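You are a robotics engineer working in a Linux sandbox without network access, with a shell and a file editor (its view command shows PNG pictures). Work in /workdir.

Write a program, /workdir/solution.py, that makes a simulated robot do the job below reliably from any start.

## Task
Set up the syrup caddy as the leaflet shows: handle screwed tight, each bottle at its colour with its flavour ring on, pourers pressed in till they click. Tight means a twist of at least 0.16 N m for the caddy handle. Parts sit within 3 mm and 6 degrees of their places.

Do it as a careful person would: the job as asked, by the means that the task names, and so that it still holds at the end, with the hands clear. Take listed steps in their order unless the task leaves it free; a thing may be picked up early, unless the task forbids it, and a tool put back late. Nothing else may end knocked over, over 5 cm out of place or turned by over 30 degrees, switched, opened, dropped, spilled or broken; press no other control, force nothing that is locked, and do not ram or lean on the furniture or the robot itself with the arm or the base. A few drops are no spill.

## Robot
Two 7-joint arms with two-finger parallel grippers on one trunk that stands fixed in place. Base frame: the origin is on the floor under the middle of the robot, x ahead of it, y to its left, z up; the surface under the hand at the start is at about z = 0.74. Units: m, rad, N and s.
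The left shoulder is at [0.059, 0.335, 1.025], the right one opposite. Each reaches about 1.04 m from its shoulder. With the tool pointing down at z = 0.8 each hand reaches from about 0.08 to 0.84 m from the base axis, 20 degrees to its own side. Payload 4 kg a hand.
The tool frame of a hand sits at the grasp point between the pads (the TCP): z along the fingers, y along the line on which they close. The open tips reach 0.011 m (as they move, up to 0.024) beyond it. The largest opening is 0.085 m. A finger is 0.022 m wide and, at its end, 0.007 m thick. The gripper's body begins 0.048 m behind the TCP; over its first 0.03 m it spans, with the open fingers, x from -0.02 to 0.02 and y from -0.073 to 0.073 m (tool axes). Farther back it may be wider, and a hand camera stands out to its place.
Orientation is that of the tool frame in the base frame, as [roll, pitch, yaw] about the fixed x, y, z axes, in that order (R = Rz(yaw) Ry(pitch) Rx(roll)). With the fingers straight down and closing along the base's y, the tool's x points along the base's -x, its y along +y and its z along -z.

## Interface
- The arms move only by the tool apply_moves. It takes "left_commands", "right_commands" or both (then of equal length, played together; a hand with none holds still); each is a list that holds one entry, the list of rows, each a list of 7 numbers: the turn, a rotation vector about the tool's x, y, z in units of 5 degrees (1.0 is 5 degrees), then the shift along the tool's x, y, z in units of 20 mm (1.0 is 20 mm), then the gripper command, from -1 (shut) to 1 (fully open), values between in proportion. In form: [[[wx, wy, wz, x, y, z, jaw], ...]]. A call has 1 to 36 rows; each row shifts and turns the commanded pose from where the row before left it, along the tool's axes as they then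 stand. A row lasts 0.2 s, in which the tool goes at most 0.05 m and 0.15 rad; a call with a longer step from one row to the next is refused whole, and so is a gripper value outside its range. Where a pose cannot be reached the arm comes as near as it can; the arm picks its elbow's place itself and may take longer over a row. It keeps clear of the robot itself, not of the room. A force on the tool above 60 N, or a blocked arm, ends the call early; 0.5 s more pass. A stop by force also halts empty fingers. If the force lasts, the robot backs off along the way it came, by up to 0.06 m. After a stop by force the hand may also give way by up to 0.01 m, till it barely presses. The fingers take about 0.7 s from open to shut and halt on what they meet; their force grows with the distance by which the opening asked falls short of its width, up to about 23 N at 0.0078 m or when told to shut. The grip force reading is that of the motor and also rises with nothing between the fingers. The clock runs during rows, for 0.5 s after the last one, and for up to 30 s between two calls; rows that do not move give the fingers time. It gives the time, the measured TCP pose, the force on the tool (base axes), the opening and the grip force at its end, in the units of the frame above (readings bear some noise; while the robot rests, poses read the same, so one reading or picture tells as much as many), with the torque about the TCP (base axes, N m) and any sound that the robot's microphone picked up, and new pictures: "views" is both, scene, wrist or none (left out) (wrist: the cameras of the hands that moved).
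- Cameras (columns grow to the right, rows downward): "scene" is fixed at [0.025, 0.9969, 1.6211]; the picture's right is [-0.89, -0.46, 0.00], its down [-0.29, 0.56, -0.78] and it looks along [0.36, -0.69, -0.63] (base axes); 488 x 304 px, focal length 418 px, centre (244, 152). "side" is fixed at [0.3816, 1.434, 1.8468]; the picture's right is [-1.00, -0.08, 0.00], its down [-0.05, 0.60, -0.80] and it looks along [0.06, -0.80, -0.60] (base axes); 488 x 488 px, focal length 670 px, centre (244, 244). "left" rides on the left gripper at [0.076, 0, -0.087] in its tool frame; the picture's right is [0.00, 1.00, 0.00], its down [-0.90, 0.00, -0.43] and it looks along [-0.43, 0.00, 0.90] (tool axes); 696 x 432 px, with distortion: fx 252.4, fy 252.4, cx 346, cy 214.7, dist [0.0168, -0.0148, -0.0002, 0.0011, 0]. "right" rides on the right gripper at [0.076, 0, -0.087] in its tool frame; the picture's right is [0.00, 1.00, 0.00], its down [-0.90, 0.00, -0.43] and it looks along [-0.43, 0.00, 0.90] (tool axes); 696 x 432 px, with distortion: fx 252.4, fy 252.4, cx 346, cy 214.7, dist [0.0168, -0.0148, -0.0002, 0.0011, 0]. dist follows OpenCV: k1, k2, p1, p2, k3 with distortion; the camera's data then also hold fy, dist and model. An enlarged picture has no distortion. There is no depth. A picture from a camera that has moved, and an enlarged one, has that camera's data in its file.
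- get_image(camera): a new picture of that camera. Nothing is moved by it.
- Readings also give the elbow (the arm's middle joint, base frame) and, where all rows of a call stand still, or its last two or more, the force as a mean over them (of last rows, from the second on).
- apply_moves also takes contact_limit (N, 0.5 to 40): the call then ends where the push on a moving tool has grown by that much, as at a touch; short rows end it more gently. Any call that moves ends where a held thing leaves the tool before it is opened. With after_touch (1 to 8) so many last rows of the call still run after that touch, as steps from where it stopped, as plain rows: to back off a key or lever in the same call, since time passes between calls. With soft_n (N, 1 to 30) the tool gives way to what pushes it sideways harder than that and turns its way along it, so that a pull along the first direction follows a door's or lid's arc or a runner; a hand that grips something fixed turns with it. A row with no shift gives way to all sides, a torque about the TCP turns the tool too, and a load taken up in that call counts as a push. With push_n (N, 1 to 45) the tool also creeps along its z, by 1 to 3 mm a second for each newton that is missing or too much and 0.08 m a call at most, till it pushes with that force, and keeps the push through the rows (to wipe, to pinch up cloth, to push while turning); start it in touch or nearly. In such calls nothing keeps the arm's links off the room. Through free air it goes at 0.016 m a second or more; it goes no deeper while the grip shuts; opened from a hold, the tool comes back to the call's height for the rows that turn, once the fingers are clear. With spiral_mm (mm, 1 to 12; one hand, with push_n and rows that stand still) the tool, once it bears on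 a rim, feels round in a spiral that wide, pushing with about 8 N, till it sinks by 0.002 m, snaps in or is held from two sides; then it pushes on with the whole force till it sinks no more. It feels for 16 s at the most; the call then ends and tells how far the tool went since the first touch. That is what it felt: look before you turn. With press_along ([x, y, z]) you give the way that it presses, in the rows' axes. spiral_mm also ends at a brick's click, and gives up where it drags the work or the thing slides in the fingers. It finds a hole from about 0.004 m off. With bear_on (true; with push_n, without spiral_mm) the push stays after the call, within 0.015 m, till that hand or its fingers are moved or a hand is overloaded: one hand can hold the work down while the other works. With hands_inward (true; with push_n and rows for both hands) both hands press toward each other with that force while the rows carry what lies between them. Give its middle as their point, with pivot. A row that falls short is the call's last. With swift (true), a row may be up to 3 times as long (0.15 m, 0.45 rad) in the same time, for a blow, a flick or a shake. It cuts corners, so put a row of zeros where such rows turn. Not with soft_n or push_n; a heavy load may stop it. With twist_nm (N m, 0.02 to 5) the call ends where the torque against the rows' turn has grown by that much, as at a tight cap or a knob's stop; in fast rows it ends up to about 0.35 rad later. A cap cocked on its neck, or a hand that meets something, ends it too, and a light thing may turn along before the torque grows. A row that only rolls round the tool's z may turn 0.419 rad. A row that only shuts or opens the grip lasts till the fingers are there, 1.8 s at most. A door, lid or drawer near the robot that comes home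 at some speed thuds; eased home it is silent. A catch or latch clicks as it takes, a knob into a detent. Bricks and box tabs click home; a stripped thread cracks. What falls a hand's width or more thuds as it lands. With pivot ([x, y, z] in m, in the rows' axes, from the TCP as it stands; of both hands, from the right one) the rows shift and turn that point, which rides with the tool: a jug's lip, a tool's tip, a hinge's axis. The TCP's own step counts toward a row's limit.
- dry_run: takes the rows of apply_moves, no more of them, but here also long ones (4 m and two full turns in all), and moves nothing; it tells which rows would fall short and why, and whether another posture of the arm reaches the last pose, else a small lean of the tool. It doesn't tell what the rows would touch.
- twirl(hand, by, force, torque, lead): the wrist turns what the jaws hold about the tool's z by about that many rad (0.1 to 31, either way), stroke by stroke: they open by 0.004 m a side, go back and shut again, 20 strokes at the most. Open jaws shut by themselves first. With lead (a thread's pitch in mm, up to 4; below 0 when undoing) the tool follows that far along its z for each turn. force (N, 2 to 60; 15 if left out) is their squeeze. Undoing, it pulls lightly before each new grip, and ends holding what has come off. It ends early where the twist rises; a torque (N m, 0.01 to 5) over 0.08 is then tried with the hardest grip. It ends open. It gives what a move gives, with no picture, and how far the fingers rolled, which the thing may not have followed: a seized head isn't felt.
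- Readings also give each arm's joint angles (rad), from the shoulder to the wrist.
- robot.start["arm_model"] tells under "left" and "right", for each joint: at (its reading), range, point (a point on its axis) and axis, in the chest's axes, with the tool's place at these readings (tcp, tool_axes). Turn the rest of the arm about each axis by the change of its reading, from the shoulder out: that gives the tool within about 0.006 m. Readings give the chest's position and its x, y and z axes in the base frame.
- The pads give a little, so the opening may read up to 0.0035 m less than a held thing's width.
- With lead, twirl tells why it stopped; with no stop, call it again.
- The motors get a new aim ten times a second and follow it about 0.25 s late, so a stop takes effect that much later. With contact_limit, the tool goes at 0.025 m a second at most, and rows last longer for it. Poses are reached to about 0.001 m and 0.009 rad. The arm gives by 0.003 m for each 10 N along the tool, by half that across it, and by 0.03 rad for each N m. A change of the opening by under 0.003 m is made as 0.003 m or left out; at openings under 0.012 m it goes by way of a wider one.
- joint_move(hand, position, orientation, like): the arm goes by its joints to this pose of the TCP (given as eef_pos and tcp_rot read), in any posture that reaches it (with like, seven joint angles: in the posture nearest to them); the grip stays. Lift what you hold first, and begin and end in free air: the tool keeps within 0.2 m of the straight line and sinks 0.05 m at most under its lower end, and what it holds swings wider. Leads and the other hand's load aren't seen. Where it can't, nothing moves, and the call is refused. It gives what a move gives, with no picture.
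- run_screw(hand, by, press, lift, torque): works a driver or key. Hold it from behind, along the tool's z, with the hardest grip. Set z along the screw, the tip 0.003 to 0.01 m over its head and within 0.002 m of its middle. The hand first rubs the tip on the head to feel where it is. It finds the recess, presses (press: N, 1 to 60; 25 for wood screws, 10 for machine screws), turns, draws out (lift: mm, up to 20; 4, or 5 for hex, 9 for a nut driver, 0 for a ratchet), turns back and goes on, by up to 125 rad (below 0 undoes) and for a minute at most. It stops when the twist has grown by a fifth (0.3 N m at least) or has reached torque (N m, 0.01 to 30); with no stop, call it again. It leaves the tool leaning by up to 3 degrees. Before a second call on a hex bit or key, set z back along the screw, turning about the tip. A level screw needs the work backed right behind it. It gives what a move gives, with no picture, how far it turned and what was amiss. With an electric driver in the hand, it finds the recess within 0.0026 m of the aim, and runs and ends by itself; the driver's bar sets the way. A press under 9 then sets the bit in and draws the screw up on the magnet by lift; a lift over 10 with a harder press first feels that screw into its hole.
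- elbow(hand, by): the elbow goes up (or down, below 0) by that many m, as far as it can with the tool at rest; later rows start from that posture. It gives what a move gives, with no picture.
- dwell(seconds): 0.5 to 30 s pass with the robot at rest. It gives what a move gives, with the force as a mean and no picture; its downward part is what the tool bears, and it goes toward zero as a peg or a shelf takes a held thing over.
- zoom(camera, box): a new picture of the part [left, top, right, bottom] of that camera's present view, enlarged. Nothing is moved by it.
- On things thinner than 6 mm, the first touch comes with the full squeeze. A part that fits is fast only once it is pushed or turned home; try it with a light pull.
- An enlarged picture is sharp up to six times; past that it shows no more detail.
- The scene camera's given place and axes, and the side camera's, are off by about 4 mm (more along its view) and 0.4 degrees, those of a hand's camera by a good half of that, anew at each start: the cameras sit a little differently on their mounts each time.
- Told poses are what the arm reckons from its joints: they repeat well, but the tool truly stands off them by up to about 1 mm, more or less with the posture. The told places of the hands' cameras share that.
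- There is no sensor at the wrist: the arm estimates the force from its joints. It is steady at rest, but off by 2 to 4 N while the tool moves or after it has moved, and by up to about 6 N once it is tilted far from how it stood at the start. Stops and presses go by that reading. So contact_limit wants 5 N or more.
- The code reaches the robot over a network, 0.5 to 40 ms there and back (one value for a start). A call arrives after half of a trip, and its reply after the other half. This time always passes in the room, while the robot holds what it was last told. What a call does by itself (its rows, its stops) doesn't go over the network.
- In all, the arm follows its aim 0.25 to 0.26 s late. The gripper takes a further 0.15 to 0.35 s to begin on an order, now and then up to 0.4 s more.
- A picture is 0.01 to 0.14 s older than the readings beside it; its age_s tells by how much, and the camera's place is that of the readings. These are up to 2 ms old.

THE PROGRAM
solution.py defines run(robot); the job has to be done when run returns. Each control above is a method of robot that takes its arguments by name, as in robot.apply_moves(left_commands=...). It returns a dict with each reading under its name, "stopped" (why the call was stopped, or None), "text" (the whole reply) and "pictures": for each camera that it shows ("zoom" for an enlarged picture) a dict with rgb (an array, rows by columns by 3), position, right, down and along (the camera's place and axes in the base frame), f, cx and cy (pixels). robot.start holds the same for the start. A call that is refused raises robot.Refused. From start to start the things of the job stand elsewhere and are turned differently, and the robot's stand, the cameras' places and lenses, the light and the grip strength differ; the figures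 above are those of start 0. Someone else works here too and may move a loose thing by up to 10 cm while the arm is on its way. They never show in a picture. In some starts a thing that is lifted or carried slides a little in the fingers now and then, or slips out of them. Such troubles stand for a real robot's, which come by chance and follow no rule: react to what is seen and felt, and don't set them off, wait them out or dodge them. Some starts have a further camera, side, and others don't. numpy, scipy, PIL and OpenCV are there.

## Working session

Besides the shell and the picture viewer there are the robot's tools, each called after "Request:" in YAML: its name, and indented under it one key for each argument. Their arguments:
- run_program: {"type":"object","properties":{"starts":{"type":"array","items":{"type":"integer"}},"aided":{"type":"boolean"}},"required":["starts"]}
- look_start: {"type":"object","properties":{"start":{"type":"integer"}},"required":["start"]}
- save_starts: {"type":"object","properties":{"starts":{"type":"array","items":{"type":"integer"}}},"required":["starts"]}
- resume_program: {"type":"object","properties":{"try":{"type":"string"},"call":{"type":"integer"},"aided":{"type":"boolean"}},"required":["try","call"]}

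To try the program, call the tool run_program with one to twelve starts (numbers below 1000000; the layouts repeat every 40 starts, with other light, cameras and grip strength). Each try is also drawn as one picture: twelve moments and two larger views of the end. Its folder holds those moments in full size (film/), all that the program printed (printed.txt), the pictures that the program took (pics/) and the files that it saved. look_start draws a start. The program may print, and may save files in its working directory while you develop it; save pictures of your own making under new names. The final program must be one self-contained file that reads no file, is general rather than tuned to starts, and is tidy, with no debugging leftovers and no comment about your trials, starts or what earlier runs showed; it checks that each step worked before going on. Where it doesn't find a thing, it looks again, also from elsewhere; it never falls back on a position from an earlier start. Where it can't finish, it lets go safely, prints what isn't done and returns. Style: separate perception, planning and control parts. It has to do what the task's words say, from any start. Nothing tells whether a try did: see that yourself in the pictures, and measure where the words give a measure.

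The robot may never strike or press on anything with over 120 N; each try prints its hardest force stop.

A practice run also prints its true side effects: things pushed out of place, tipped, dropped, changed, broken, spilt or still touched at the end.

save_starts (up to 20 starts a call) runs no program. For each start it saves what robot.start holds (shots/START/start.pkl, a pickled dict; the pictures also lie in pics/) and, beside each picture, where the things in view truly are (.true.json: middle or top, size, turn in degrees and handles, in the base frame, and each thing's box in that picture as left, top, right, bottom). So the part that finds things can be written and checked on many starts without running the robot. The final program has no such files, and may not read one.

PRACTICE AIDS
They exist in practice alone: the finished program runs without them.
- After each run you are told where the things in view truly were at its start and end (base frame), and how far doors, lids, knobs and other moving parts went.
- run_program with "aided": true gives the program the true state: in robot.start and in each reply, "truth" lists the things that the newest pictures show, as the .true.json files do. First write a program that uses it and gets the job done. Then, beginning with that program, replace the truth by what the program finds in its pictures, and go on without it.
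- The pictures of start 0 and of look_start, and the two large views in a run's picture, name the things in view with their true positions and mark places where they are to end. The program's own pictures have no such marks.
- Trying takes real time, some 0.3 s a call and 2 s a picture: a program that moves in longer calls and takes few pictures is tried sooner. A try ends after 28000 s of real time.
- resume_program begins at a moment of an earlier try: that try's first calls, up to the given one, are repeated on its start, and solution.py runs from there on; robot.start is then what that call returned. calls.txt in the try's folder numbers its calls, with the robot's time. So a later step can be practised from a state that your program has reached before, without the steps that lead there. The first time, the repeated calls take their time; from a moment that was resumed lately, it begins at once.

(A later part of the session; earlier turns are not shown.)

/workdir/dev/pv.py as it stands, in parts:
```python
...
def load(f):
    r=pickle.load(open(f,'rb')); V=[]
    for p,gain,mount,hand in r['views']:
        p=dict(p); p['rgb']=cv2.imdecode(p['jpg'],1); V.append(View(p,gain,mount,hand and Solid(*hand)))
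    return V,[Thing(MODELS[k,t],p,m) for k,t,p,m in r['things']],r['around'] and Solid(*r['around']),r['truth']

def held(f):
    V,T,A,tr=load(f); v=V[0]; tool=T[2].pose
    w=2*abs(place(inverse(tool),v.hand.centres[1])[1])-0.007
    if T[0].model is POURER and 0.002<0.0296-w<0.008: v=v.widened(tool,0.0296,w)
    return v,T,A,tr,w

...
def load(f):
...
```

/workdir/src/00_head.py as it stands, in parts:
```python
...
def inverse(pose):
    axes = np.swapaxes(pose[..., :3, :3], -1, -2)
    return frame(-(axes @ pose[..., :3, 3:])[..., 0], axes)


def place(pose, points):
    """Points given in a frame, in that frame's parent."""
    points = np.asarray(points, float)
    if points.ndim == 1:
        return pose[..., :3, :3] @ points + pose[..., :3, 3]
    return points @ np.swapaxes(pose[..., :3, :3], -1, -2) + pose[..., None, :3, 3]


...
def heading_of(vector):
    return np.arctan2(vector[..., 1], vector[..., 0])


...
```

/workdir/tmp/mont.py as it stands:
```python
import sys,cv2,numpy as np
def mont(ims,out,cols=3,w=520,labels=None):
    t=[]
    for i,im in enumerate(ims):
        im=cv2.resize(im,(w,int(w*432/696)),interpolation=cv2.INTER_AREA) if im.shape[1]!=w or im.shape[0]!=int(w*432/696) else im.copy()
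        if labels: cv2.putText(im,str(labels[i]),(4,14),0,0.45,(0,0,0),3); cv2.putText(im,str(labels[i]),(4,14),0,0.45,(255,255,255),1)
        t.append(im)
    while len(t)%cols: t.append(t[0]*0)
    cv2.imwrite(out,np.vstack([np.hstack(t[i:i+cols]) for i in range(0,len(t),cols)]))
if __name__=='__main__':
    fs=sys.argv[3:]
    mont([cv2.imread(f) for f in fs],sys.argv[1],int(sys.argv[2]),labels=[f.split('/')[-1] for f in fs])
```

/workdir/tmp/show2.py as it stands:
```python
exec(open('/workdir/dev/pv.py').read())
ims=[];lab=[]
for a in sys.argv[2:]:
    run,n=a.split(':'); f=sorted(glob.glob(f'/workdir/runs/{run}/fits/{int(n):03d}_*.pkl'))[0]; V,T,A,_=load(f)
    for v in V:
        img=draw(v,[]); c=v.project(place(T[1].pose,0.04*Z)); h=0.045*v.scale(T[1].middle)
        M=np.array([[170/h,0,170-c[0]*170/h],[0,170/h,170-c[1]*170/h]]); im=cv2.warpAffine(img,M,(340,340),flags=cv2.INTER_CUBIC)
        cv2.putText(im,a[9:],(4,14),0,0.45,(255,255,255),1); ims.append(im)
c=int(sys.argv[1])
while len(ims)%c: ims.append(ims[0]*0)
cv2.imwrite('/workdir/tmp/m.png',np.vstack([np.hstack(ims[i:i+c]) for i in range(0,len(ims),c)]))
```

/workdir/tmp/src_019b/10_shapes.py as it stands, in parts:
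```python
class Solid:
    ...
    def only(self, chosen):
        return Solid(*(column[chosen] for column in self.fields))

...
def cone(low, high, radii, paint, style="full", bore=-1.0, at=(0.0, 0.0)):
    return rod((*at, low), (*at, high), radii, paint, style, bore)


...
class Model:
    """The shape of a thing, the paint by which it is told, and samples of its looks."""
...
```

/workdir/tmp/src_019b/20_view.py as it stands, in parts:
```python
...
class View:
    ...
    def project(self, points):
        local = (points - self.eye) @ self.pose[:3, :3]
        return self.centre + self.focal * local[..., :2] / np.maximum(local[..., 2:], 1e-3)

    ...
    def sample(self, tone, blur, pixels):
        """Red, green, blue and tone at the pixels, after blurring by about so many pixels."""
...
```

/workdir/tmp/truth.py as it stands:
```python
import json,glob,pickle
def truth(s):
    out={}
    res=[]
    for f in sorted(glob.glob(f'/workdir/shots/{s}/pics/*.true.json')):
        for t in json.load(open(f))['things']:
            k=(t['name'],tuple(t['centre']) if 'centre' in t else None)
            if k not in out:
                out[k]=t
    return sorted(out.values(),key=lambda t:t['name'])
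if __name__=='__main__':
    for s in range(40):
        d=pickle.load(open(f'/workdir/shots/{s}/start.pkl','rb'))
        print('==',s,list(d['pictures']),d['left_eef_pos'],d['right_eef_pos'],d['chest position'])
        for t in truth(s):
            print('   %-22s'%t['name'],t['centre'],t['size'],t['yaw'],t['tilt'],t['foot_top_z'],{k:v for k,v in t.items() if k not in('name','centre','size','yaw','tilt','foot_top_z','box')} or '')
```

```bash
cd /workdir && export OMP_NUM_THREADS=1; a=$(for s in 3 5 7 10 13 14; do grep "fit_held ring" runs/020_start$s/log.txt | awk -v s=$s 'NR==1||NR==8{gsub("#","",$2); print "020_start" s ":" $2}'; done); echo $a; python tmp/show2.py 4 $a
```

```text
020_start3:230 020_start3:294 020_start5:240 020_start5:298 020_start7:239 020_start7:297 020_start10:209 020_start10:267 020_start13:213 020_start13:270 020_start14:209 020_start14:264
```

View /workdir/tmp/m.png

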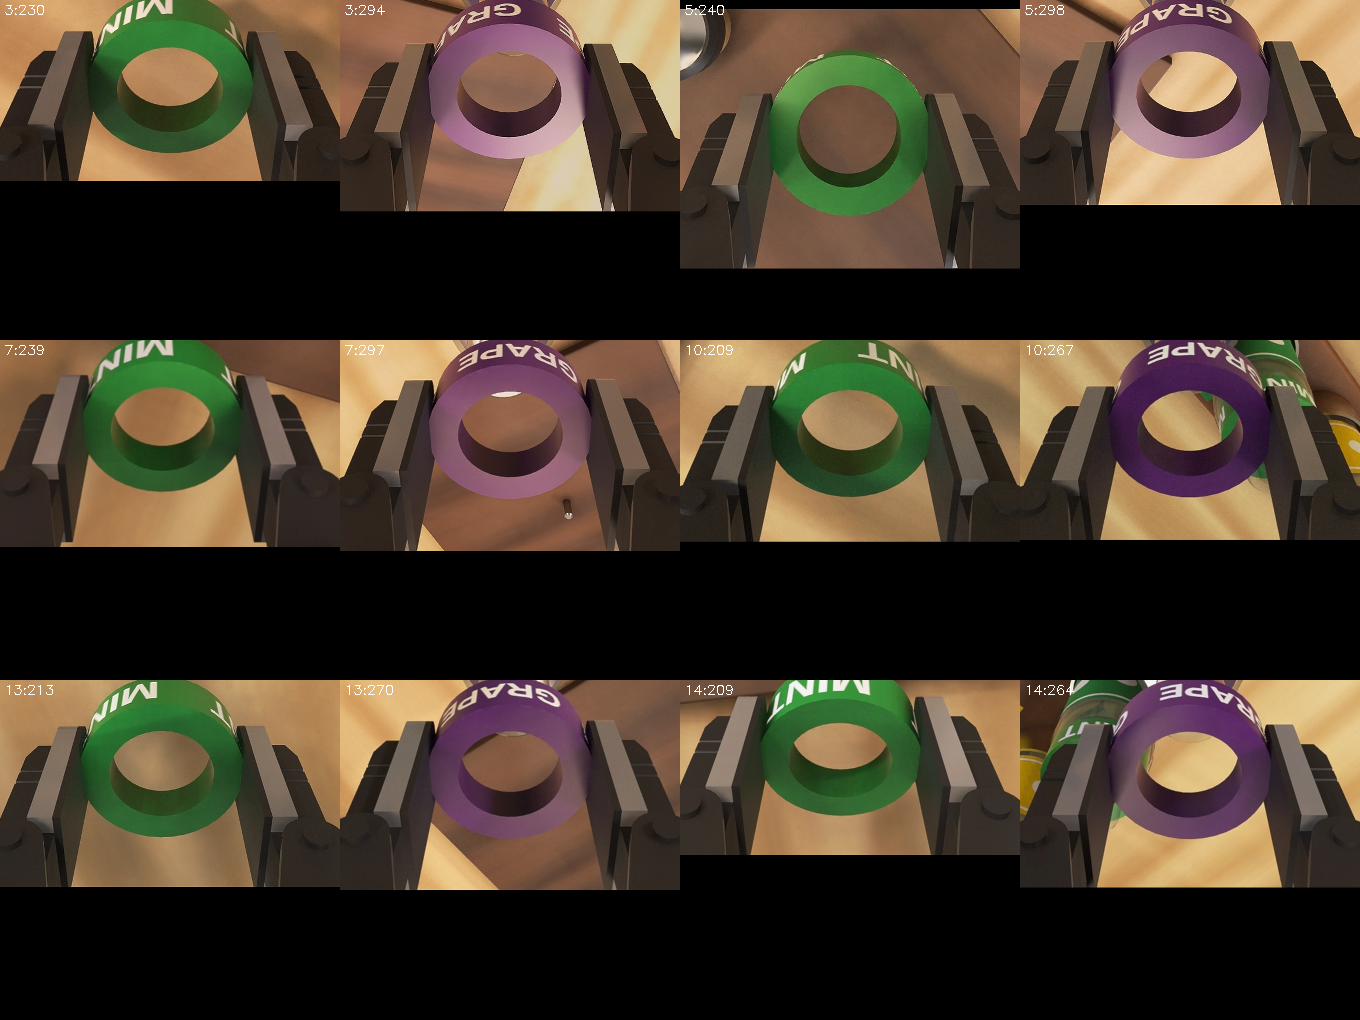

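```bash
cd /workdir && cat > tmp/t26.py <<'EOF'
exec(open('/workdir/dev/pv.py').read())
fs=[]
for f in sorted(glob.glob('/workdir/runs/020_start*/fits/*held.pkl')):
    r=pickle.load(open(f,'rb'))
    if r['things'][0][0]=='ring' and r['things'][1][3]>0.6: fs.append(f)
fs=fs[::3]; print(len(fs))
D=[load(f) for f in fs]
def mk(fl,lo,bore=0.013,bore2=0.016,H=0.015,R=0.0205):
    if lo==0: return Model('ring',[cone(0,H,R,fl,bore=bore)],fl,0.0025,0.0075)
    return Model('ring',[cone(0,H,R,fl,bore=bore2).only([0]),cone(lo,H,bore2,fl,bore=bore)],fl,0.0025,0.0075)
# profile of edge strength along the far bore wall
prof=[];zs=np.arange(-0.003,0.0121,0.0005)
for V,T,A,tr in D:
    v=V[0]; p=T[1].pose; e=place(inverse(p),v.eye); a0=heading_of(e)+np.pi; an=a0+np.linspace(-.35,.35,9)
    pts=np.array([[[0.013*np.cos(a),0.013*np.sin(a),z] for a in an] for z in zs])
    t=v.sample(T[1].model.tone,0.7,v.project(place(p,pts.reshape(-1,3)).reshape(len(zs),-1,3)))[...,:3].mean(1)
    g=np.linalg.norm(np.diff(t,axis=0),axis=1); 
    prof.append((np.degrees(np.arctan2(np.hypot(*e[:2]),e[2])),(zs[g.argmax()]+0.00025)*1e3,T[1].match))
P=np.array(sorted(prof)); print(P.round(1).T)
EOF
export OMP_NUM_THREADS=1; python tmp/t26.py
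```

```text
46
[[ 7.1  7.9  8.6 10.1 13.7 22.  23.8 31.1 32.2 32.3 32.3 32.5 32.7 32.7 32.8 32.8 32.9 33.  33.  33.1 33.1 33.1 33.1 33.2 33.2 33.2 33.2 33.3 33.3 33.4 33.4 33.4 33.5 33.6 33.6 33.8 33.9 34.  34.1
  34.1 34.2 34.5 34.7 41.3 41.6 42.4]
 [-0.2  0.2  6.3 -0.2  5.2  4.8  5.2  4.8  4.8  4.8  4.8  4.8  4.8  4.8  4.8  4.8  4.8  4.8  4.8  4.8  4.8  4.8  4.8  4.8  4.8  4.8  4.8  4.8  4.8  4.8  4.8  4.8  4.8  4.8  4.8  4.8  4.8  4.8  4.8
   4.8  4.8  4.8  4.8  4.8  4.2  4.8]
 [ 0.9  0.9  0.9  0.9  0.8  0.8  0.8  0.7  0.8  0.8  0.8  0.8  0.8  0.8  0.8  0.8  0.7  0.8  0.8  0.8  0.8  0.8  0.8  0.8  0.8  0.8  0.8  0.8  0.7  0.8  0.8  0.8  0.8  0.8  0.8  0.8  0.8  0.8  0.8
   0.8  0.8  0.8  0.8  0.8  0.8  0.8]]
```

```bash
cd /workdir && sed -n '218,246p;345,470p' runs/020_start12/log.txt | grep -v "caddy/lab\|\. apply\|route\|board/woo" | cut -c1-185
```

```text
 708.3 #261    = fit_held ring/gra m0.76 [ 0.5664 -0.1921  0.7928] t0 h0 ERR[-0.6  0.9 -1.2] t0 y-7 d[ 0.1 -0.4  0.4] 0.2deg 
 708.3 #261   > put 
 708.3 #261    = placing left h0.009 at [0.637 0.15  0.872] lean 10 cam+0.2 out [0.    0.    0.055] 
 709.9 #262    . joint l  [ 0.5765 -0.1478  0.8596] F [-0.6, 4.0, -5.8] Tz -0.29 w 0.0088 2.0 stopped (left hand): the held thing left the tool
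 709.9 #262    POSTURE [ 0.2111  0.4682 -0.0251 -0.2042  0.0492 -0.2818 -0.1507]
 709.9 #262    !! TROUBLE in travel the arm did not arrive: stopped (left hand): the held thing left the tool; the commanded pose is now the measured one
 709.9 #262  > make_safe 
 712.2 #263   > set_down 
 712.2 #263   > set_down 
 712.2 #263  > _advance =================== ring grape
 723.1 #267   = _close_look grape ring ring/gra m0.87 [ 0.5736 -0.1706  0.7587] t0 h-2 ERR[-1.4  1.4  0.7] t0 y-12 
 723.1 #267   = transfer left h0.009 at [ 0.574 -0.171  0.777] lean 0 cam+0.0 out [0.    0.    0.035] -> caddy [0.639 0.147 0.844] 
 723.1 #267   > pick grape ring
 729.9 #271    = followed ring/gra m0.85 [ 0.5747 -0.1714  0.7585] t0 h-2 ERR[-0.3  0.6  0.5] t0 y-12 d[ 1.1 -0.8 -0.1] 
 735.9 #276    = fit_held ring/gra m0.77 [ 0.5749 -0.1711  0.7928] t0 h-2 ERR[-0.1  0.9 -1.2] t0 y-12 d[-0.5 -0.   1. ] 0.3deg 
 735.9 #276   > put 
 735.9 #276    = placing left h0.009 at [0.638 0.146 0.87 ] lean 0 cam+0.0 out [0.    0.    0.055] 
 740.2 #279    = fit_held ring/gra m0.78 [0.6391 0.147  0.9065] t0 h20 ERR[ 0.1  1.  -1.5] t0 y19 d[-0.1 -0.4 -0.2] 0.2deg 
 741.5 #282    = fit_held ring/gra m0.80 [0.6374 0.1469 0.8991] t0 h20 ERR[ 0.4  0.9 -0.9] t1 y19 d[-0.2  0.2  0.1] 0.1deg 
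1015.6 #435   = _close_look pourer 4 pourer/bla m0.95 [0.6367 0.0121 0.8943] t0 h-0 ERR[ 0.7  0.1 -0.7] t0 y0 
1015.6 #435  > _advance =================== pourer grape
1041.5 #439   = _close_look pourer 3 pourer/bla m0.94 [ 0.8035 -0.3176  0.7756] t0 h-73 ERR[ 0.5  0.4 -0.4] t0 y-72 
1041.5 #439   = transfer right h0.022 at [ 0.8   -0.316  0.782] lean 10 cam+0.2 out [0.    0.    0.076] -> caddy [0.64  0.148 0.86 ] 
1041.5 #439   > pick pourer 3
1050.8 #442    = followed pourer/bla m0.96 [ 0.8054 -0.3193  0.7757] t0 h-73 ERR[ 2.4 -1.3 -0.3] t0 y-72 d[ 1.9 -1.6  0.1] 
1059.3 #448    = fit_held pourer/bla m0.80 [ 0.8045 -0.3184  0.8515] t0 h-73 ERR[ 2.5 -1.4 -0.5] t0 y-72 d[-1.   0.1 -0.1] 0.5deg 
1059.3 #448   > put 
1059.3 #448    = placing NONE 
1059.3 #448    !! TROUBLE in put no way was found to put the pourer 3 in its place
1059.3 #448  > make_safe 
1059.3 #448   > set_down 
1061.9 #449   > set_down 
1061.9 #449    = placing NONE 
1061.9 #449    = placing NONE 
1061.9 #449    = placing NONE 
1061.9 #449    = placing right h0.022 at [ 0.439 -0.126  0.783] lean 10 cam+0.2 out [0.    0.    0.022] 
1061.9 #449    > put 
1061.9 #449     = placing right h0.022 at [ 0.439 -0.126  0.783] lean 10 cam+0.2 out [0.    0.    0.022] 
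1067.7 #452     = fit_held pourer/bla m0.86 [ 0.4403 -0.1275  0.798 ] t0 h-110 ERR[ 1.3 -1.5 -1. ] t0 y250 d[-0.3 -0.7  0.3] 0.3deg 
1068.8 #454     = fit_held pourer/bla m0.83 [ 0.4403 -0.129   0.7893] t0 h-110 ERR[ 1.3 -2.  -0.7] t0 y250 d[ 0.5 -0.3  0.2] 0.2deg 
1072.0 #456     = _lower -0.9 mm 
1075.5 #459  > _advance =================== pourer grape
1090.7 #463   = _close_look pourer 3 pourer/bla m0.95 [ 0.4386 -0.1265  0.7757] t0 h-110 ERR[ 0.6 -0.5 -0.3] t0 y250 
1090.7 #463   = transfer left h0.022 at [ 0.439 -0.126  0.783] lean 0 cam+0.0 out [0.    0.    0.076] -> caddy [0.64  0.148 0.86 ] 
1090.7 #463   > pick pourer 3
1099.3 #467    = followed pourer/bla m0.94 [ 0.4384 -0.1261  0.7758] t0 h-110 ERR[ 0.4 -0.1 -0.2] t0 y250 d[-0.2  0.3  0.1] 
1106.3 #471    = fit_held pourer/bla m0.86 [ 0.4387 -0.1265  0.8507] t0 h-110 ERR[ 0.7 -0.5 -0.3] t1 y250 d[-0.2 -0.2 -0.2] 0.2deg 
1106.3 #471   > put 
1106.3 #471    = placing left h0.022 at [0.64  0.147 0.904] lean 0 cam+0.0 out [0.    0.    0.039] 
1112.2 #474    = fit_held pourer/bla m0.89 [0.6395 0.1487 0.9344] t0 h1 ERR[-0.5  1.7 -0.6] t1 y0 d[-0.8 -0.8  0.4] 1.0deg 
1113.7 #477    = fit_held pourer/bla m0.88 [0.6366 0.1483 0.9285] t0 h0 ERR[-0.4  1.3 -0.5] t1 y-1 d[ 0.1 -0.  -0.4] 0.7deg 
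1119.0 #480    = _lower -0.7 mm 
1128.2 #483   = _shows_seated False 
1128.2 #483  > _advance =================== pourer grape
1146.7 #488   = _close_look pourer 3 pourer/bla m0.95 [0.6364 0.1471 0.896 ] t0 h-2 ERR[-0.6  0.1  1. ] t0 y-1 
1146.7 #488  > _advance =================== pourer cherry
1166.3 #492   = _close_look pourer 2 pourer/bla m0.89 [ 0.812  -0.2048  0.75  ] t115 h-5 ERR[-2.   1.2 -0. ] t114 y-10 
1166.3 #492   = transfer NONE 
1166.3 #492   = transfer right h0.022 at [ 0.798 -0.203  0.773] lean 5 cam+0.1 out [0.   0.   0.04] -> TABLE [ 0.462 -0.067  0.755] 
1166.3 #492   > pick pourer 2
1185.0 #497    = followed pourer/bla m0.78 [ 0.816  -0.207   0.7499] t114 h-5 ERR[ 2.  -1.  -0.1] t114 y-10 d[ 4.  -2.2 -0.1] 
1191.0 #502    = fit_held pourer/bla m0.86 [ 0.8157 -0.2068  0.79  ] t114 h-5 ERR[ 2.7 -0.8 -1. ] t115 y-10 d[0.  0.4 0.8] 0.3deg 
1191.0 #502   > put 
1191.0 #502    = placing right h0.022 at [ 0.449 -0.068  0.77 ] lean 30 cam+0.5 out [0.    0.    0.022] 
1201.2 #505    = fit_held pourer/bla m0.67 [ 0.4291 -0.068   0.7718] t110 h180 ERR[ 1.1 -0.  -4.2] t90 y180 d[ 2.8 -0.4 -7.6] 20.5deg 
1201.2 #505    = placing NONE 
1201.2 #505    !! TROUBLE in put no way was found to put the pourer 2 in its place
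1201.2 #505  > make_safe 
1201.2 #505   > set_down 
1203.8 #506   > set_down 
1203.8 #506    = placing NONE 
1203.8 #506    = placing NONE 
1203.8 #506    = placing right h0.022 at [ 0.421 -0.098  0.767] lean 50 cam+0.8 out [0.    0.    0.022] 
1203.8 #506    > put 
1203.8 #506     = placing right h0.022 at [ 0.421 -0.098  0.767] lean 50 cam+0.8 out [0.    0.    0.022] 
1205.5 #508     = fit_held pourer/bla m0.87 [ 0.3963 -0.098   0.7809] t70 h-179 ERR[ 0.3 -1.  -0.1] t69 y183 d[-5.  -0.6  6.9] 20.3deg 
1205.5 #508     = placing right h0.022 at [ 0.417 -0.098  0.771] lean 30 cam+0.5 out [0.    0.    0.022] 
1207.9 #510     = fit_held pourer/bla m0.88 [ 0.3964 -0.0972  0.7765] t90 h180 ERR[-0.6 -0.2 -0.5] t90 y180 d[-0.4 -0.1  0.5] 0.3deg 
1209.0 #512     = fit_held pourer/bla m0.87 [ 0.3958 -0.0973  0.7684] t90 h180 ERR[-0.2 -0.3 -0.6] t90 y180 d[-0.   0.3 -0.3] 0.4deg 
1212.2 #514     = _lower -0.3 mm 
1215.3 #517  > _advance =================== pourer cherry
1223.5 #521   = _close_look pourer 2 pourer/bla m0.91 [ 0.3969 -0.096   0.7531] t90 h180 ERR[ 0.9  0.  -1.9] t90 y180 
1223.5 #521   = transfer left h0.022 at [ 0.407 -0.096  0.77 ] lean 15 cam-0.3 out [0.   0.   0.04] -> caddy [ 0.636 -0.044  0.86 ] (1.1s)
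1223.5 #521   > pick pourer 2
1233.4 #525    = followed pourer/bla m0.94 [ 0.3964 -0.0956  0.7534] t90 h180 ERR[ 0.4  0.4 -1.6] t90 y180 d[-0.5  0.4  0.3] 
1239.0 #530    = fit_held pourer/bla m0.91 [ 0.3963 -0.0968  0.7931] t90 h179 ERR[ 0.3  0.2 -0.9] t90 y180 d[ 0.   0.1 -1. ] 0.8deg 
1239.0 #530   > put 
1239.0 #530    = placing left h0.022 at [ 0.621 -0.04   0.887] lean 75 cam+1.0 out [-0.012  0.     0.056] 
1244.0 #531    . joint l  [ 0.4659 -0.201   0.8365] F [-1.0, -0.1, -1.1] Tz 0.06 w 0.0 16.4 stopped (left hand): the held thing left the tool
1244.0 #531    POSTURE [-0.4365  0.1156 -0.538  -0.54    0.7777  1.4753  0.5806]
1244.0 #531    !! TROUBLE in travel the arm did not arrive: stopped (left hand): the held thing left the tool; the commanded pose is now the measured one
1244.0 #531  > make_safe 
1246.3 #532   > set_down 
1246.3 #532   > set_down 
1246.3 #532  > _advance =================== pourer cherry
1256.0 #536   = _close_look pourer 2 pourer/bla m0.44 [ 0.4581 -0.2203  0.75  ] t115 h-91 ERR[-0.9  0.7  0. ] t114 y264 
1256.0 #536   = transfer right h0.022 at [ 0.458 -0.219  0.769] lean 40 cam-0.6 out [0.    0.    0.048] -> caddy [ 0.636 -0.044  0.86 ] (1.0s)
1256.0 #536   > pick pourer 2
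1272.2 #542    = followed pourer/bla m0.40 [ 0.4593 -0.2232  0.7498] t115 h-92 ERR[ 0.3 -2.2 -0.2] t114 y264 d[ 1.3 -2.9 -0.2] 
1278.3 #547    = fit_held pourer/bla m0.71 [ 0.4604 -0.2228  0.7891] t115 h-91 ERR[ 1.4 -2.8 -0.9] t114 y263 d[ 0.4 -1.   1. ] 0.9deg 
1278.3 #547   > put 
1278.3 #547    = placing right h0.022 at [ 0.618 -0.046  0.887] lean 75 cam+1.0 out [0.    0.    0.039] 
1278.3 #547    REFUSED joint_move {'hand': 'right', 'position': [0.5287522854596234, -0.09103996431049831, 1.1258560821009633], 'like': [0.9174040018697309, 0.16600477535614075, 0.00606
1278.3 #547    !! TROUBLE in travel joint_move was refused: it found no way there; nothing moved
1288.1 #551    = fit_held pourer/bla m0.42 [ 0.6356 -0.0435  0.9347] t0 h-141 ERR[-0.4  1.5  2.7] t0 y16 d[ 0.1  0.3 -0. ] 0.3deg 
1289.9 #554    = fit_held pourer/bla m0.46 [ 0.6394 -0.0458  0.9269] t0 h-141 ERR[-0.6  0.2  1.9] t0 y16 d[-0.6  0.  -0. ] 0.6deg 
1295.9 #559    = _lower 17.6 mm 
1314.1 #561    = _lower 2.1 mm 
```

```bash
cd /workdir && cp solution.py tmp/solution_020.py && cat > solution.py <<'EOF'
import numpy as np, pickle
from scipy.spatial.transform import Rotation as R
def run(robot):
    def go(h,p,z,x):
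        z=np.array(z,float); z/=np.linalg.norm(z); x=np.array(x,float); x-=z*(x@z); x/=np.linalg.norm(x)
        e=R.from_matrix(np.c_[x,np.cross(z,x),z]).as_euler('xyz').tolist()
        try: r=robot.joint_move(hand=h,position=p,orientation=e); print(h,r[h+'_eef_pos'],r['stopped'])
        except robot.Refused as e: print(e)
    go('left',[0.42,-0.1,1.0],[0,0,-1],[-1,0,0])
    go('left',[0.42,0.02,1.1],[0,-1,0.0],[0,0,1])
    go('right',[0.42,-0.10,1.08],[0,1,0],[0,0,1])
    r=robot.zoom(camera='right',box=[261,150,435,258]); pickle.dump(dict(r),open('a.pkl','wb'))
    go('right',[0.42,-0.07,1.12],[0,1,0],[0,0,1])
    r=robot.zoom(camera='right',box=[232,170,464,314]); pickle.dump(dict(r),open('b.pkl','wb'))
EOF
```

```text
(no output)
```

Request:
resume_program:
  try: "020_start12"
  call: 276
  aided: true

```text
start 12: the program ran to its end; ended at 750 s after 6 calls; force stops 0; side effects: syrup grape ring is still touched; picture: runs/021_start12/film.png
truly, at the start (base frame, m): grape syrup bottle middle [0.726, 0.308, 0.809], turned -150.0 degrees; grape flavour ring middle [0.566, -0.194, 0.758], turned -96.0 degrees; mint syrup bottle middle [0.541, 0.482, 0.762], turned 3.0 degrees; mint flavour ring middle [0.615, -0.27, 0.758], turned 86.0 degrees; lemon syrup bottle middle [0.69, 0.389, 0.809], turned -84.0 degrees; lemon flavour ring middle [0.622, -0.146, 0.758], turned -96.0 degrees; cherry syrup bottle middle [0.625, 0.259, 0.809], turned -13.0 degrees; cherry flavour ring middle [0.56, -0.248, 0.758], turned -96.0 degrees; caddy handle middle [0.639, 0.318, 0.831], turned -84.0 degrees; pourer middle [0.745, -0.085, 0.776], turned 60.0 degrees; pourer middle [0.814, -0.206, 0.75], turned -100.0 degrees; pourer middle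 [0.686, -0.262, 0.788], turned -96.0 degrees; pourer middle [0.803, -0.318, 0.776], turned -162.0 degrees; syrup caddy middle [0.63, 0.05, 0.762], turned -90.0 degrees; bottle board middle [0.639, 0.318, 0.752], turned -84.0 degrees; pourer board middle [0.635, -0.229, 0.754], turned -96.0 degrees
truly, at the end (base frame, m): grape syrup bottle middle [0.637, 0.147, 0.818], turned -145.0 degrees; grape flavour ring middle [0.42, 0.002, 1.1], turned 1.0 degrees; mint syrup bottle middle [0.637, 0.091, 0.818], turned 126.0 degrees; mint flavour ring middle [0.637, 0.091, 0.85], turned 65.0 degrees; lemon syrup bottle middle [0.636, 0.011, 0.818], turned -138.0 degrees; lemon flavour ring middle [0.636, 0.01, 0.85], turned -127.0 degrees; cherry syrup bottle middle [0.636, -0.045, 0.818], turned -82.0 degrees; cherry flavour ring middle [0.56, -0.248, 0.758], turned -96.0 degrees; caddy handle middle [0.637, 0.051, 0.84], turned -83.0 degrees; pourer middle [0.745, -0.085, 0.776], turned 60.0 degrees; pourer middle [0.814, -0.206, 0.75], turned -100.0 degrees; pourer middle [0.686, -0.262, 0.788], turned -96.0 degrees; pourer middle [0.803, -0.318, 0.776], turned -162.0 degrees; syrup caddy middle [0.63, 0.051, 0.762], turned -90.0 degrees
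left [0.42, -0.0997, 0.9997] None
left [0.4203, 0.0202, 1.1001] None
right [0.3862, -0.2174, 1.188] stopped (right hand): the arm was blocked (upper arm on something outside); the commanded pose is now the measured one
right [0.3923, -0.2191, 1.1863] stopped (right hand): the arm was blocked (upper arm on something outside); the commanded pose is now the measured one
```

```bash
cd /workdir && cp solution.py tmp/exp_ring.py; cp tmp/solution_020.py solution.py; python - <<'EOF'
import pickle,cv2,numpy as np
ims=[pickle.load(open(f'/workdir/runs/021_start12/{n}.pkl','rb'))['pictures']['zoom']['rgb'][...,::-1] for n in 'ab']
cv2.imwrite('/workdir/tmp/m.png',np.hstack([cv2.resize(i,(696,432)) for i in ims]))
EOF
```

```text
(no output)
```

View /workdir/tmp/m.png

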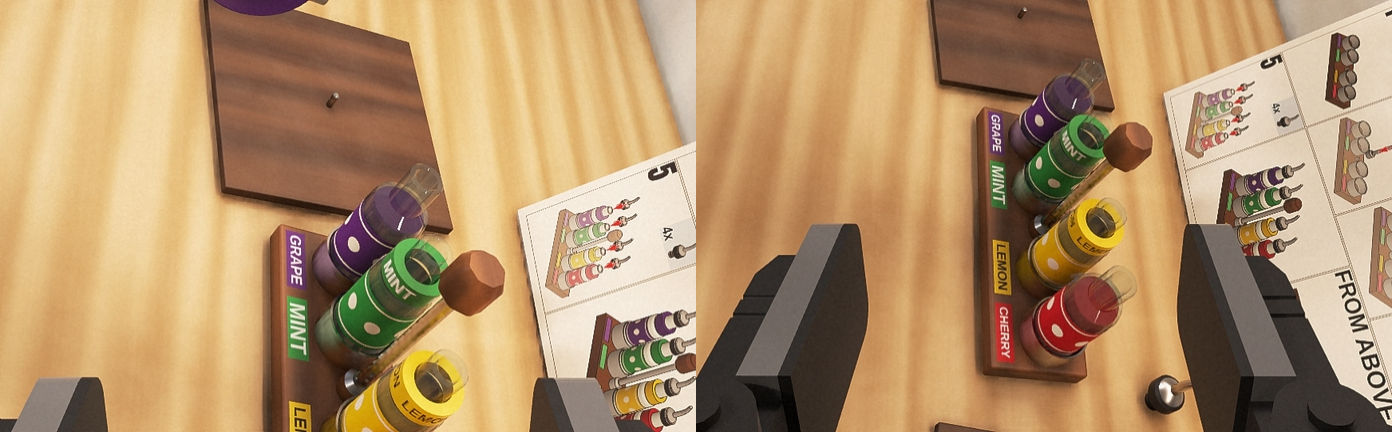

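```bash
cd /workdir && cat > solution.py <<'EOF'
import numpy as np, pickle
from scipy.spatial.transform import Rotation as R
def run(robot):
    def go(h,p,z,x):
        z=np.array(z,float); z/=np.linalg.norm(z); x=np.array(x,float); x-=z*(x@z); x/=np.linalg.norm(x)
        e=R.from_matrix(np.c_[x,np.cross(z,x),z]).as_euler('xyz').tolist()
        try: r=robot.joint_move(hand=h,position=list(p),orientation=e); print(h,r[h+'_eef_pos'],r['stopped'])
        except robot.Refused as e: print(e)
    c=robot.get_image(camera='scene')['pictures']['scene']; eye,al=np.array(c['position']),np.array(c['along']); p=eye+0.7*al
    go('left',[0.45,0.1,1.05],[0,0,-1],[-1,0,0])
    go('left',[0.45,0.45,1.1],[0,1,-1],[-1,0,0])
    go('left',[0.4,0.6,1.15],[0,1,0],[-1,0,0])
    for n,d in zip('ab',(-al,-al+[0,0.3,-0.5])):
        go('left',p,d,[-1,0,0])
        r=robot.zoom(camera='scene',box=[203,126,285,178]); pickle.dump(dict(r),open(n+'.pkl','wb'))
EOF
```

```text
(no output)
```

Request:
resume_program:
  try: "020_start12"
  call: 276
  aided: true

```text
start 12: the program ran to its end; ended at 744 s after 8 calls; force stops 0; side effects: syrup grape ring is still touched; picture: runs/022_start12/film.png
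truly, at the start (base frame, m): grape syrup bottle middle [0.726, 0.308, 0.809], turned -150.0 degrees; grape flavour ring middle [0.566, -0.194, 0.758], turned -96.0 degrees; mint syrup bottle middle [0.541, 0.482, 0.762], turned 3.0 degrees; mint flavour ring middle [0.615, -0.27, 0.758], turned 86.0 degrees; lemon syrup bottle middle [0.69, 0.389, 0.809], turned -84.0 degrees; lemon flavour ring middle [0.622, -0.146, 0.758], turned -96.0 degrees; cherry syrup bottle middle [0.625, 0.259, 0.809], turned -13.0 degrees; cherry flavour ring middle [0.56, -0.248, 0.758], turned -96.0 degrees; caddy handle middle [0.639, 0.318, 0.831], turned -84.0 degrees; pourer middle [0.745, -0.085, 0.776], turned 60.0 degrees; pourer middle [0.814, -0.206, 0.75], turned -100.0 degrees; pourer middle [0.686, -0.262, 0.788], turned -96.0 degrees; pourer middle [0.803, -0.318, 0.776], turned -162.0 degrees; syrup caddy middle [0.63, 0.05, 0.762], turned -90.0 degrees; bottle board middle [0.639, 0.318, 0.752], turned -84.0 degrees; pourer board middle [0.635, -0.229, 0.754], turned -96.0 degrees
truly, at the end (base frame, m): grape syrup bottle middle [0.637, 0.147, 0.818], turned -145.0 degrees; grape flavour ring middle [0.4, 0.618, 1.15], turned -180.0 degrees; mint syrup bottle middle [0.637, 0.091, 0.818], turned 126.0 degrees; mint flavour ring middle [0.637, 0.091, 0.85], turned 65.0 degrees; lemon syrup bottle middle [0.636, 0.011, 0.818], turned -138.0 degrees; lemon flavour ring middle [0.636, 0.01, 0.85], turned -127.0 degrees; cherry syrup bottle middle [0.636, -0.045, 0.818], turned -82.0 degrees; cherry flavour ring middle [0.56, -0.248, 0.758], turned -96.0 degrees; caddy handle middle [0.637, 0.051, 0.84], turned -83.0 degrees; pourer middle [0.745, -0.085, 0.776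], turned 60.0 degrees; pourer middle [0.814, -0.206, 0.75], turned -100.0 degrees; pourer middle [0.686, -0.262, 0.788], turned -96.0 degrees; pourer middle [0.803, -0.318, 0.776], turned -162.0 degrees; pourer board middle [0.635, -0.229, 0.754], turned -96.0 degrees
left [0.4502, 0.1002, 1.0503] None
left [0.4495, 0.4508, 1.0998] None
left [0.3999, 0.5998, 1.1502] None
it found no way there; nothing moved
it found no way there; nothing moved
```

```bash
cd /workdir && cp solution.py tmp/exp_ring.py; cp tmp/solution_020.py solution.py; python - <<'EOF'
import pickle,cv2,numpy as np
ims=[pickle.load(open(f'/workdir/runs/022_start12/{n}.pkl','rb'))['pictures']['zoom']['rgb'][...,::-1] for n in 'ab']
cv2.imwrite('/workdir/tmp/m.png',np.hstack([cv2.resize(i,(696,432),interpolation=cv2.INTER_CUBIC) for i in ims]))
EOF
```

```text
(no output)
```

View /workdir/tmp/m.png

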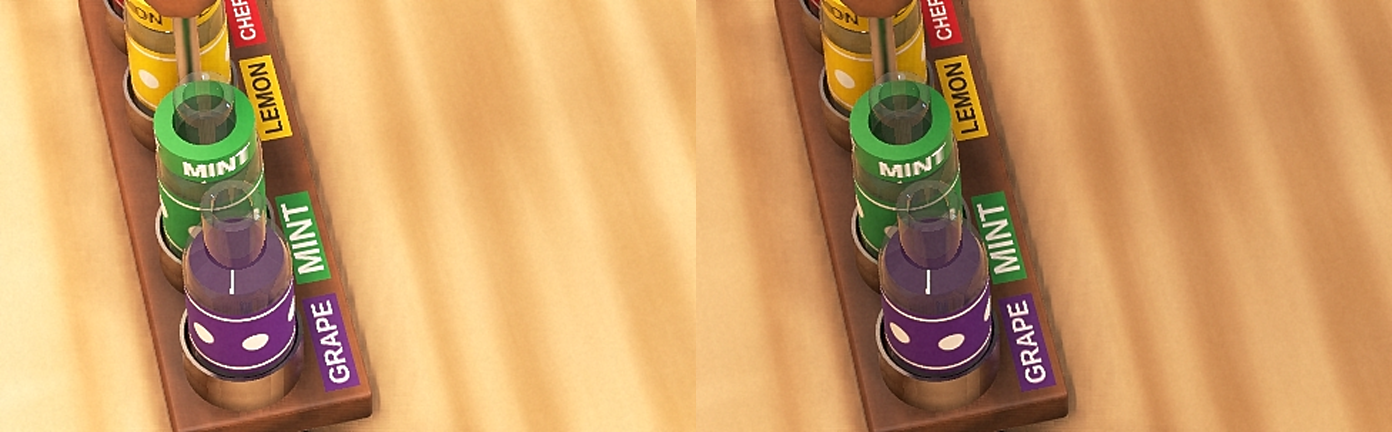

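```bash
cd /workdir && cat > solution.py <<'EOF'
import numpy as np, pickle
from scipy.spatial.transform import Rotation as R
def run(robot):
    def go(h,p,z,x):
        z=np.array(z,float); z/=np.linalg.norm(z); x=np.array(x,float); x-=z*(x@z); x/=np.linalg.norm(x)
        e=R.from_matrix(np.c_[x,np.cross(z,x),z]).as_euler('xyz').tolist()
        try: r=robot.joint_move(hand=h,position=list(p),orientation=e); print(h,r[h+'_eef_pos'],r['stopped']); return r
        except robot.Refused as e: print(e)
    c=robot.get_image(camera='scene')['pictures']['scene']
    go('left',[0.45,0.1,1.05],[0,0,-1],[-1,0,0])
    go('left',[0.45,0.45,1.1],[0,1,-1],[-1,0,0])
    go('left',[0.4,0.6,1.15],[0,1,0],[-1,0,0])
    for n,d in zip('ab',([0,1,0.5],[-0.2,1,0.9])):
        go('left',[0.4,0.6,1.25],d,[-1,0,0])
        q=np.array([0.4,0.6,1.25])+0.018*np.array(d)/np.linalg.norm(d)-c['position']; u=c['cx']+c['f']*(q@c['right'])/(q@c['along']); v=c['cy']+c['f']*(q@c['down'])/(q@c['along'])
        r=robot.zoom(camera='scene',box=[int(u-41),int(v-26),int(u+41),int(v+26)]); pickle.dump(dict(r),open(n+'.pkl','wb'))
EOF
```

```text
(no output)
```

Request:
resume_program:
  try: "020_start12"
  call: 276

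```text
start 12: the program crashed; ended at 746 s after 6 calls; force stops 0; side effects: syrup grape ring is still touched; picture: runs/023_start12/film.png
truly, at the start (base frame, m): grape syrup bottle middle [0.726, 0.308, 0.809], turned -150.0 degrees; grape flavour ring middle [0.566, -0.194, 0.758], turned -96.0 degrees; mint syrup bottle middle [0.541, 0.482, 0.762], turned 3.0 degrees; mint flavour ring middle [0.615, -0.27, 0.758], turned 86.0 degrees; lemon syrup bottle middle [0.69, 0.389, 0.809], turned -84.0 degrees; lemon flavour ring middle [0.622, -0.146, 0.758], turned -96.0 degrees; cherry syrup bottle middle [0.625, 0.259, 0.809], turned -13.0 degrees; cherry flavour ring middle [0.56, -0.248, 0.758], turned -96.0 degrees; caddy handle middle [0.639, 0.318, 0.831], turned -84.0 degrees; pourer middle [0.745, -0.085, 0.776], turned 60.0 degrees; pourer middle [0.814, -0.206, 0.75], turned -100.0 degrees; pourer middle [0.686, -0.262, 0.788], turned -96.0 degrees; pourer middle [0.803, -0.318, 0.776], turned -162.0 degrees; syrup caddy middle [0.63, 0.05, 0.762], turned -90.0 degrees; bottle board middle [0.639, 0.318, 0.752], turned -84.0 degrees; pourer board middle [0.635, -0.229, 0.754], turned -96.0 degrees
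truly, at the end (base frame, m): grape syrup bottle middle [0.637, 0.147, 0.818], turned -145.0 degrees; grape flavour ring middle [0.4, 0.616, 1.258], turned 155.0 degrees; mint syrup bottle middle [0.637, 0.091, 0.818], turned 126.0 degrees; mint flavour ring middle [0.637, 0.091, 0.85], turned 65.0 degrees; lemon syrup bottle middle [0.636, 0.011, 0.818], turned -138.0 degrees; lemon flavour ring middle [0.636, 0.01, 0.85], turned -127.0 degrees; cherry syrup bottle middle [0.636, -0.045, 0.818], turned -82.0 degrees; cherry flavour ring middle [0.56, -0.248, 0.758], turned -96.0 degrees; caddy handle middle [0.637, 0.051, 0.84], turned -83.0 degrees; pourer middle [0.745, -0.085, 0.776], turned 60.0 degrees; pourer middle [0.814, -0.206, 0.75], turned -100.0 degrees; pourer middle [0.686, -0.262, 0.788], turned -96.0 degrees; pourer middle [0.803, -0.318, 0.776], turned -162.0 degrees; pourer board middle [0.635, -0.229, 0.754], turned -96.0 degrees
left [0.4502, 0.1002, 1.0503] None
left [0.4495, 0.4508, 1.0998] None
left [0.3999, 0.5998, 1.1502] None
left [0.3998, 0.5998, 1.2499] None
Traceback (most recent call last):
  File "solution.py", line 16, in run
    r=robot.zoom(camera='scene',box=[int(u-41),int(v-26),int(u+41),int(v+26)]); pickle.dump(dict(r),open(n+'.pkl','wb'))
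Refused: 490 is not a number from 0 to 488
```

```bash
cd /workdir && cp solution.py tmp/exp_ring.py; cp tmp/solution_020.py solution.py; python - <<'EOF'
import pickle,cv2,numpy as np
ims=[pickle.load(open(f'/workdir/runs/023_start12/{n}.pkl','rb'))['pictures']['zoom']['rgb'][...,::-1] for n in 'ab']
cv2.imwrite('/workdir/tmp/m.png',np.hstack([cv2.resize(i,(696,432),interpolation=cv2.INTER_CUBIC) for i in ims]))
EOF
```

```text
Traceback (most recent call last):
  File "<stdin>", line 2, in <module>
FileNotFoundError: [Errno 2] No such file or directory: '/workdir/runs/023_start12/a.pkl'
```

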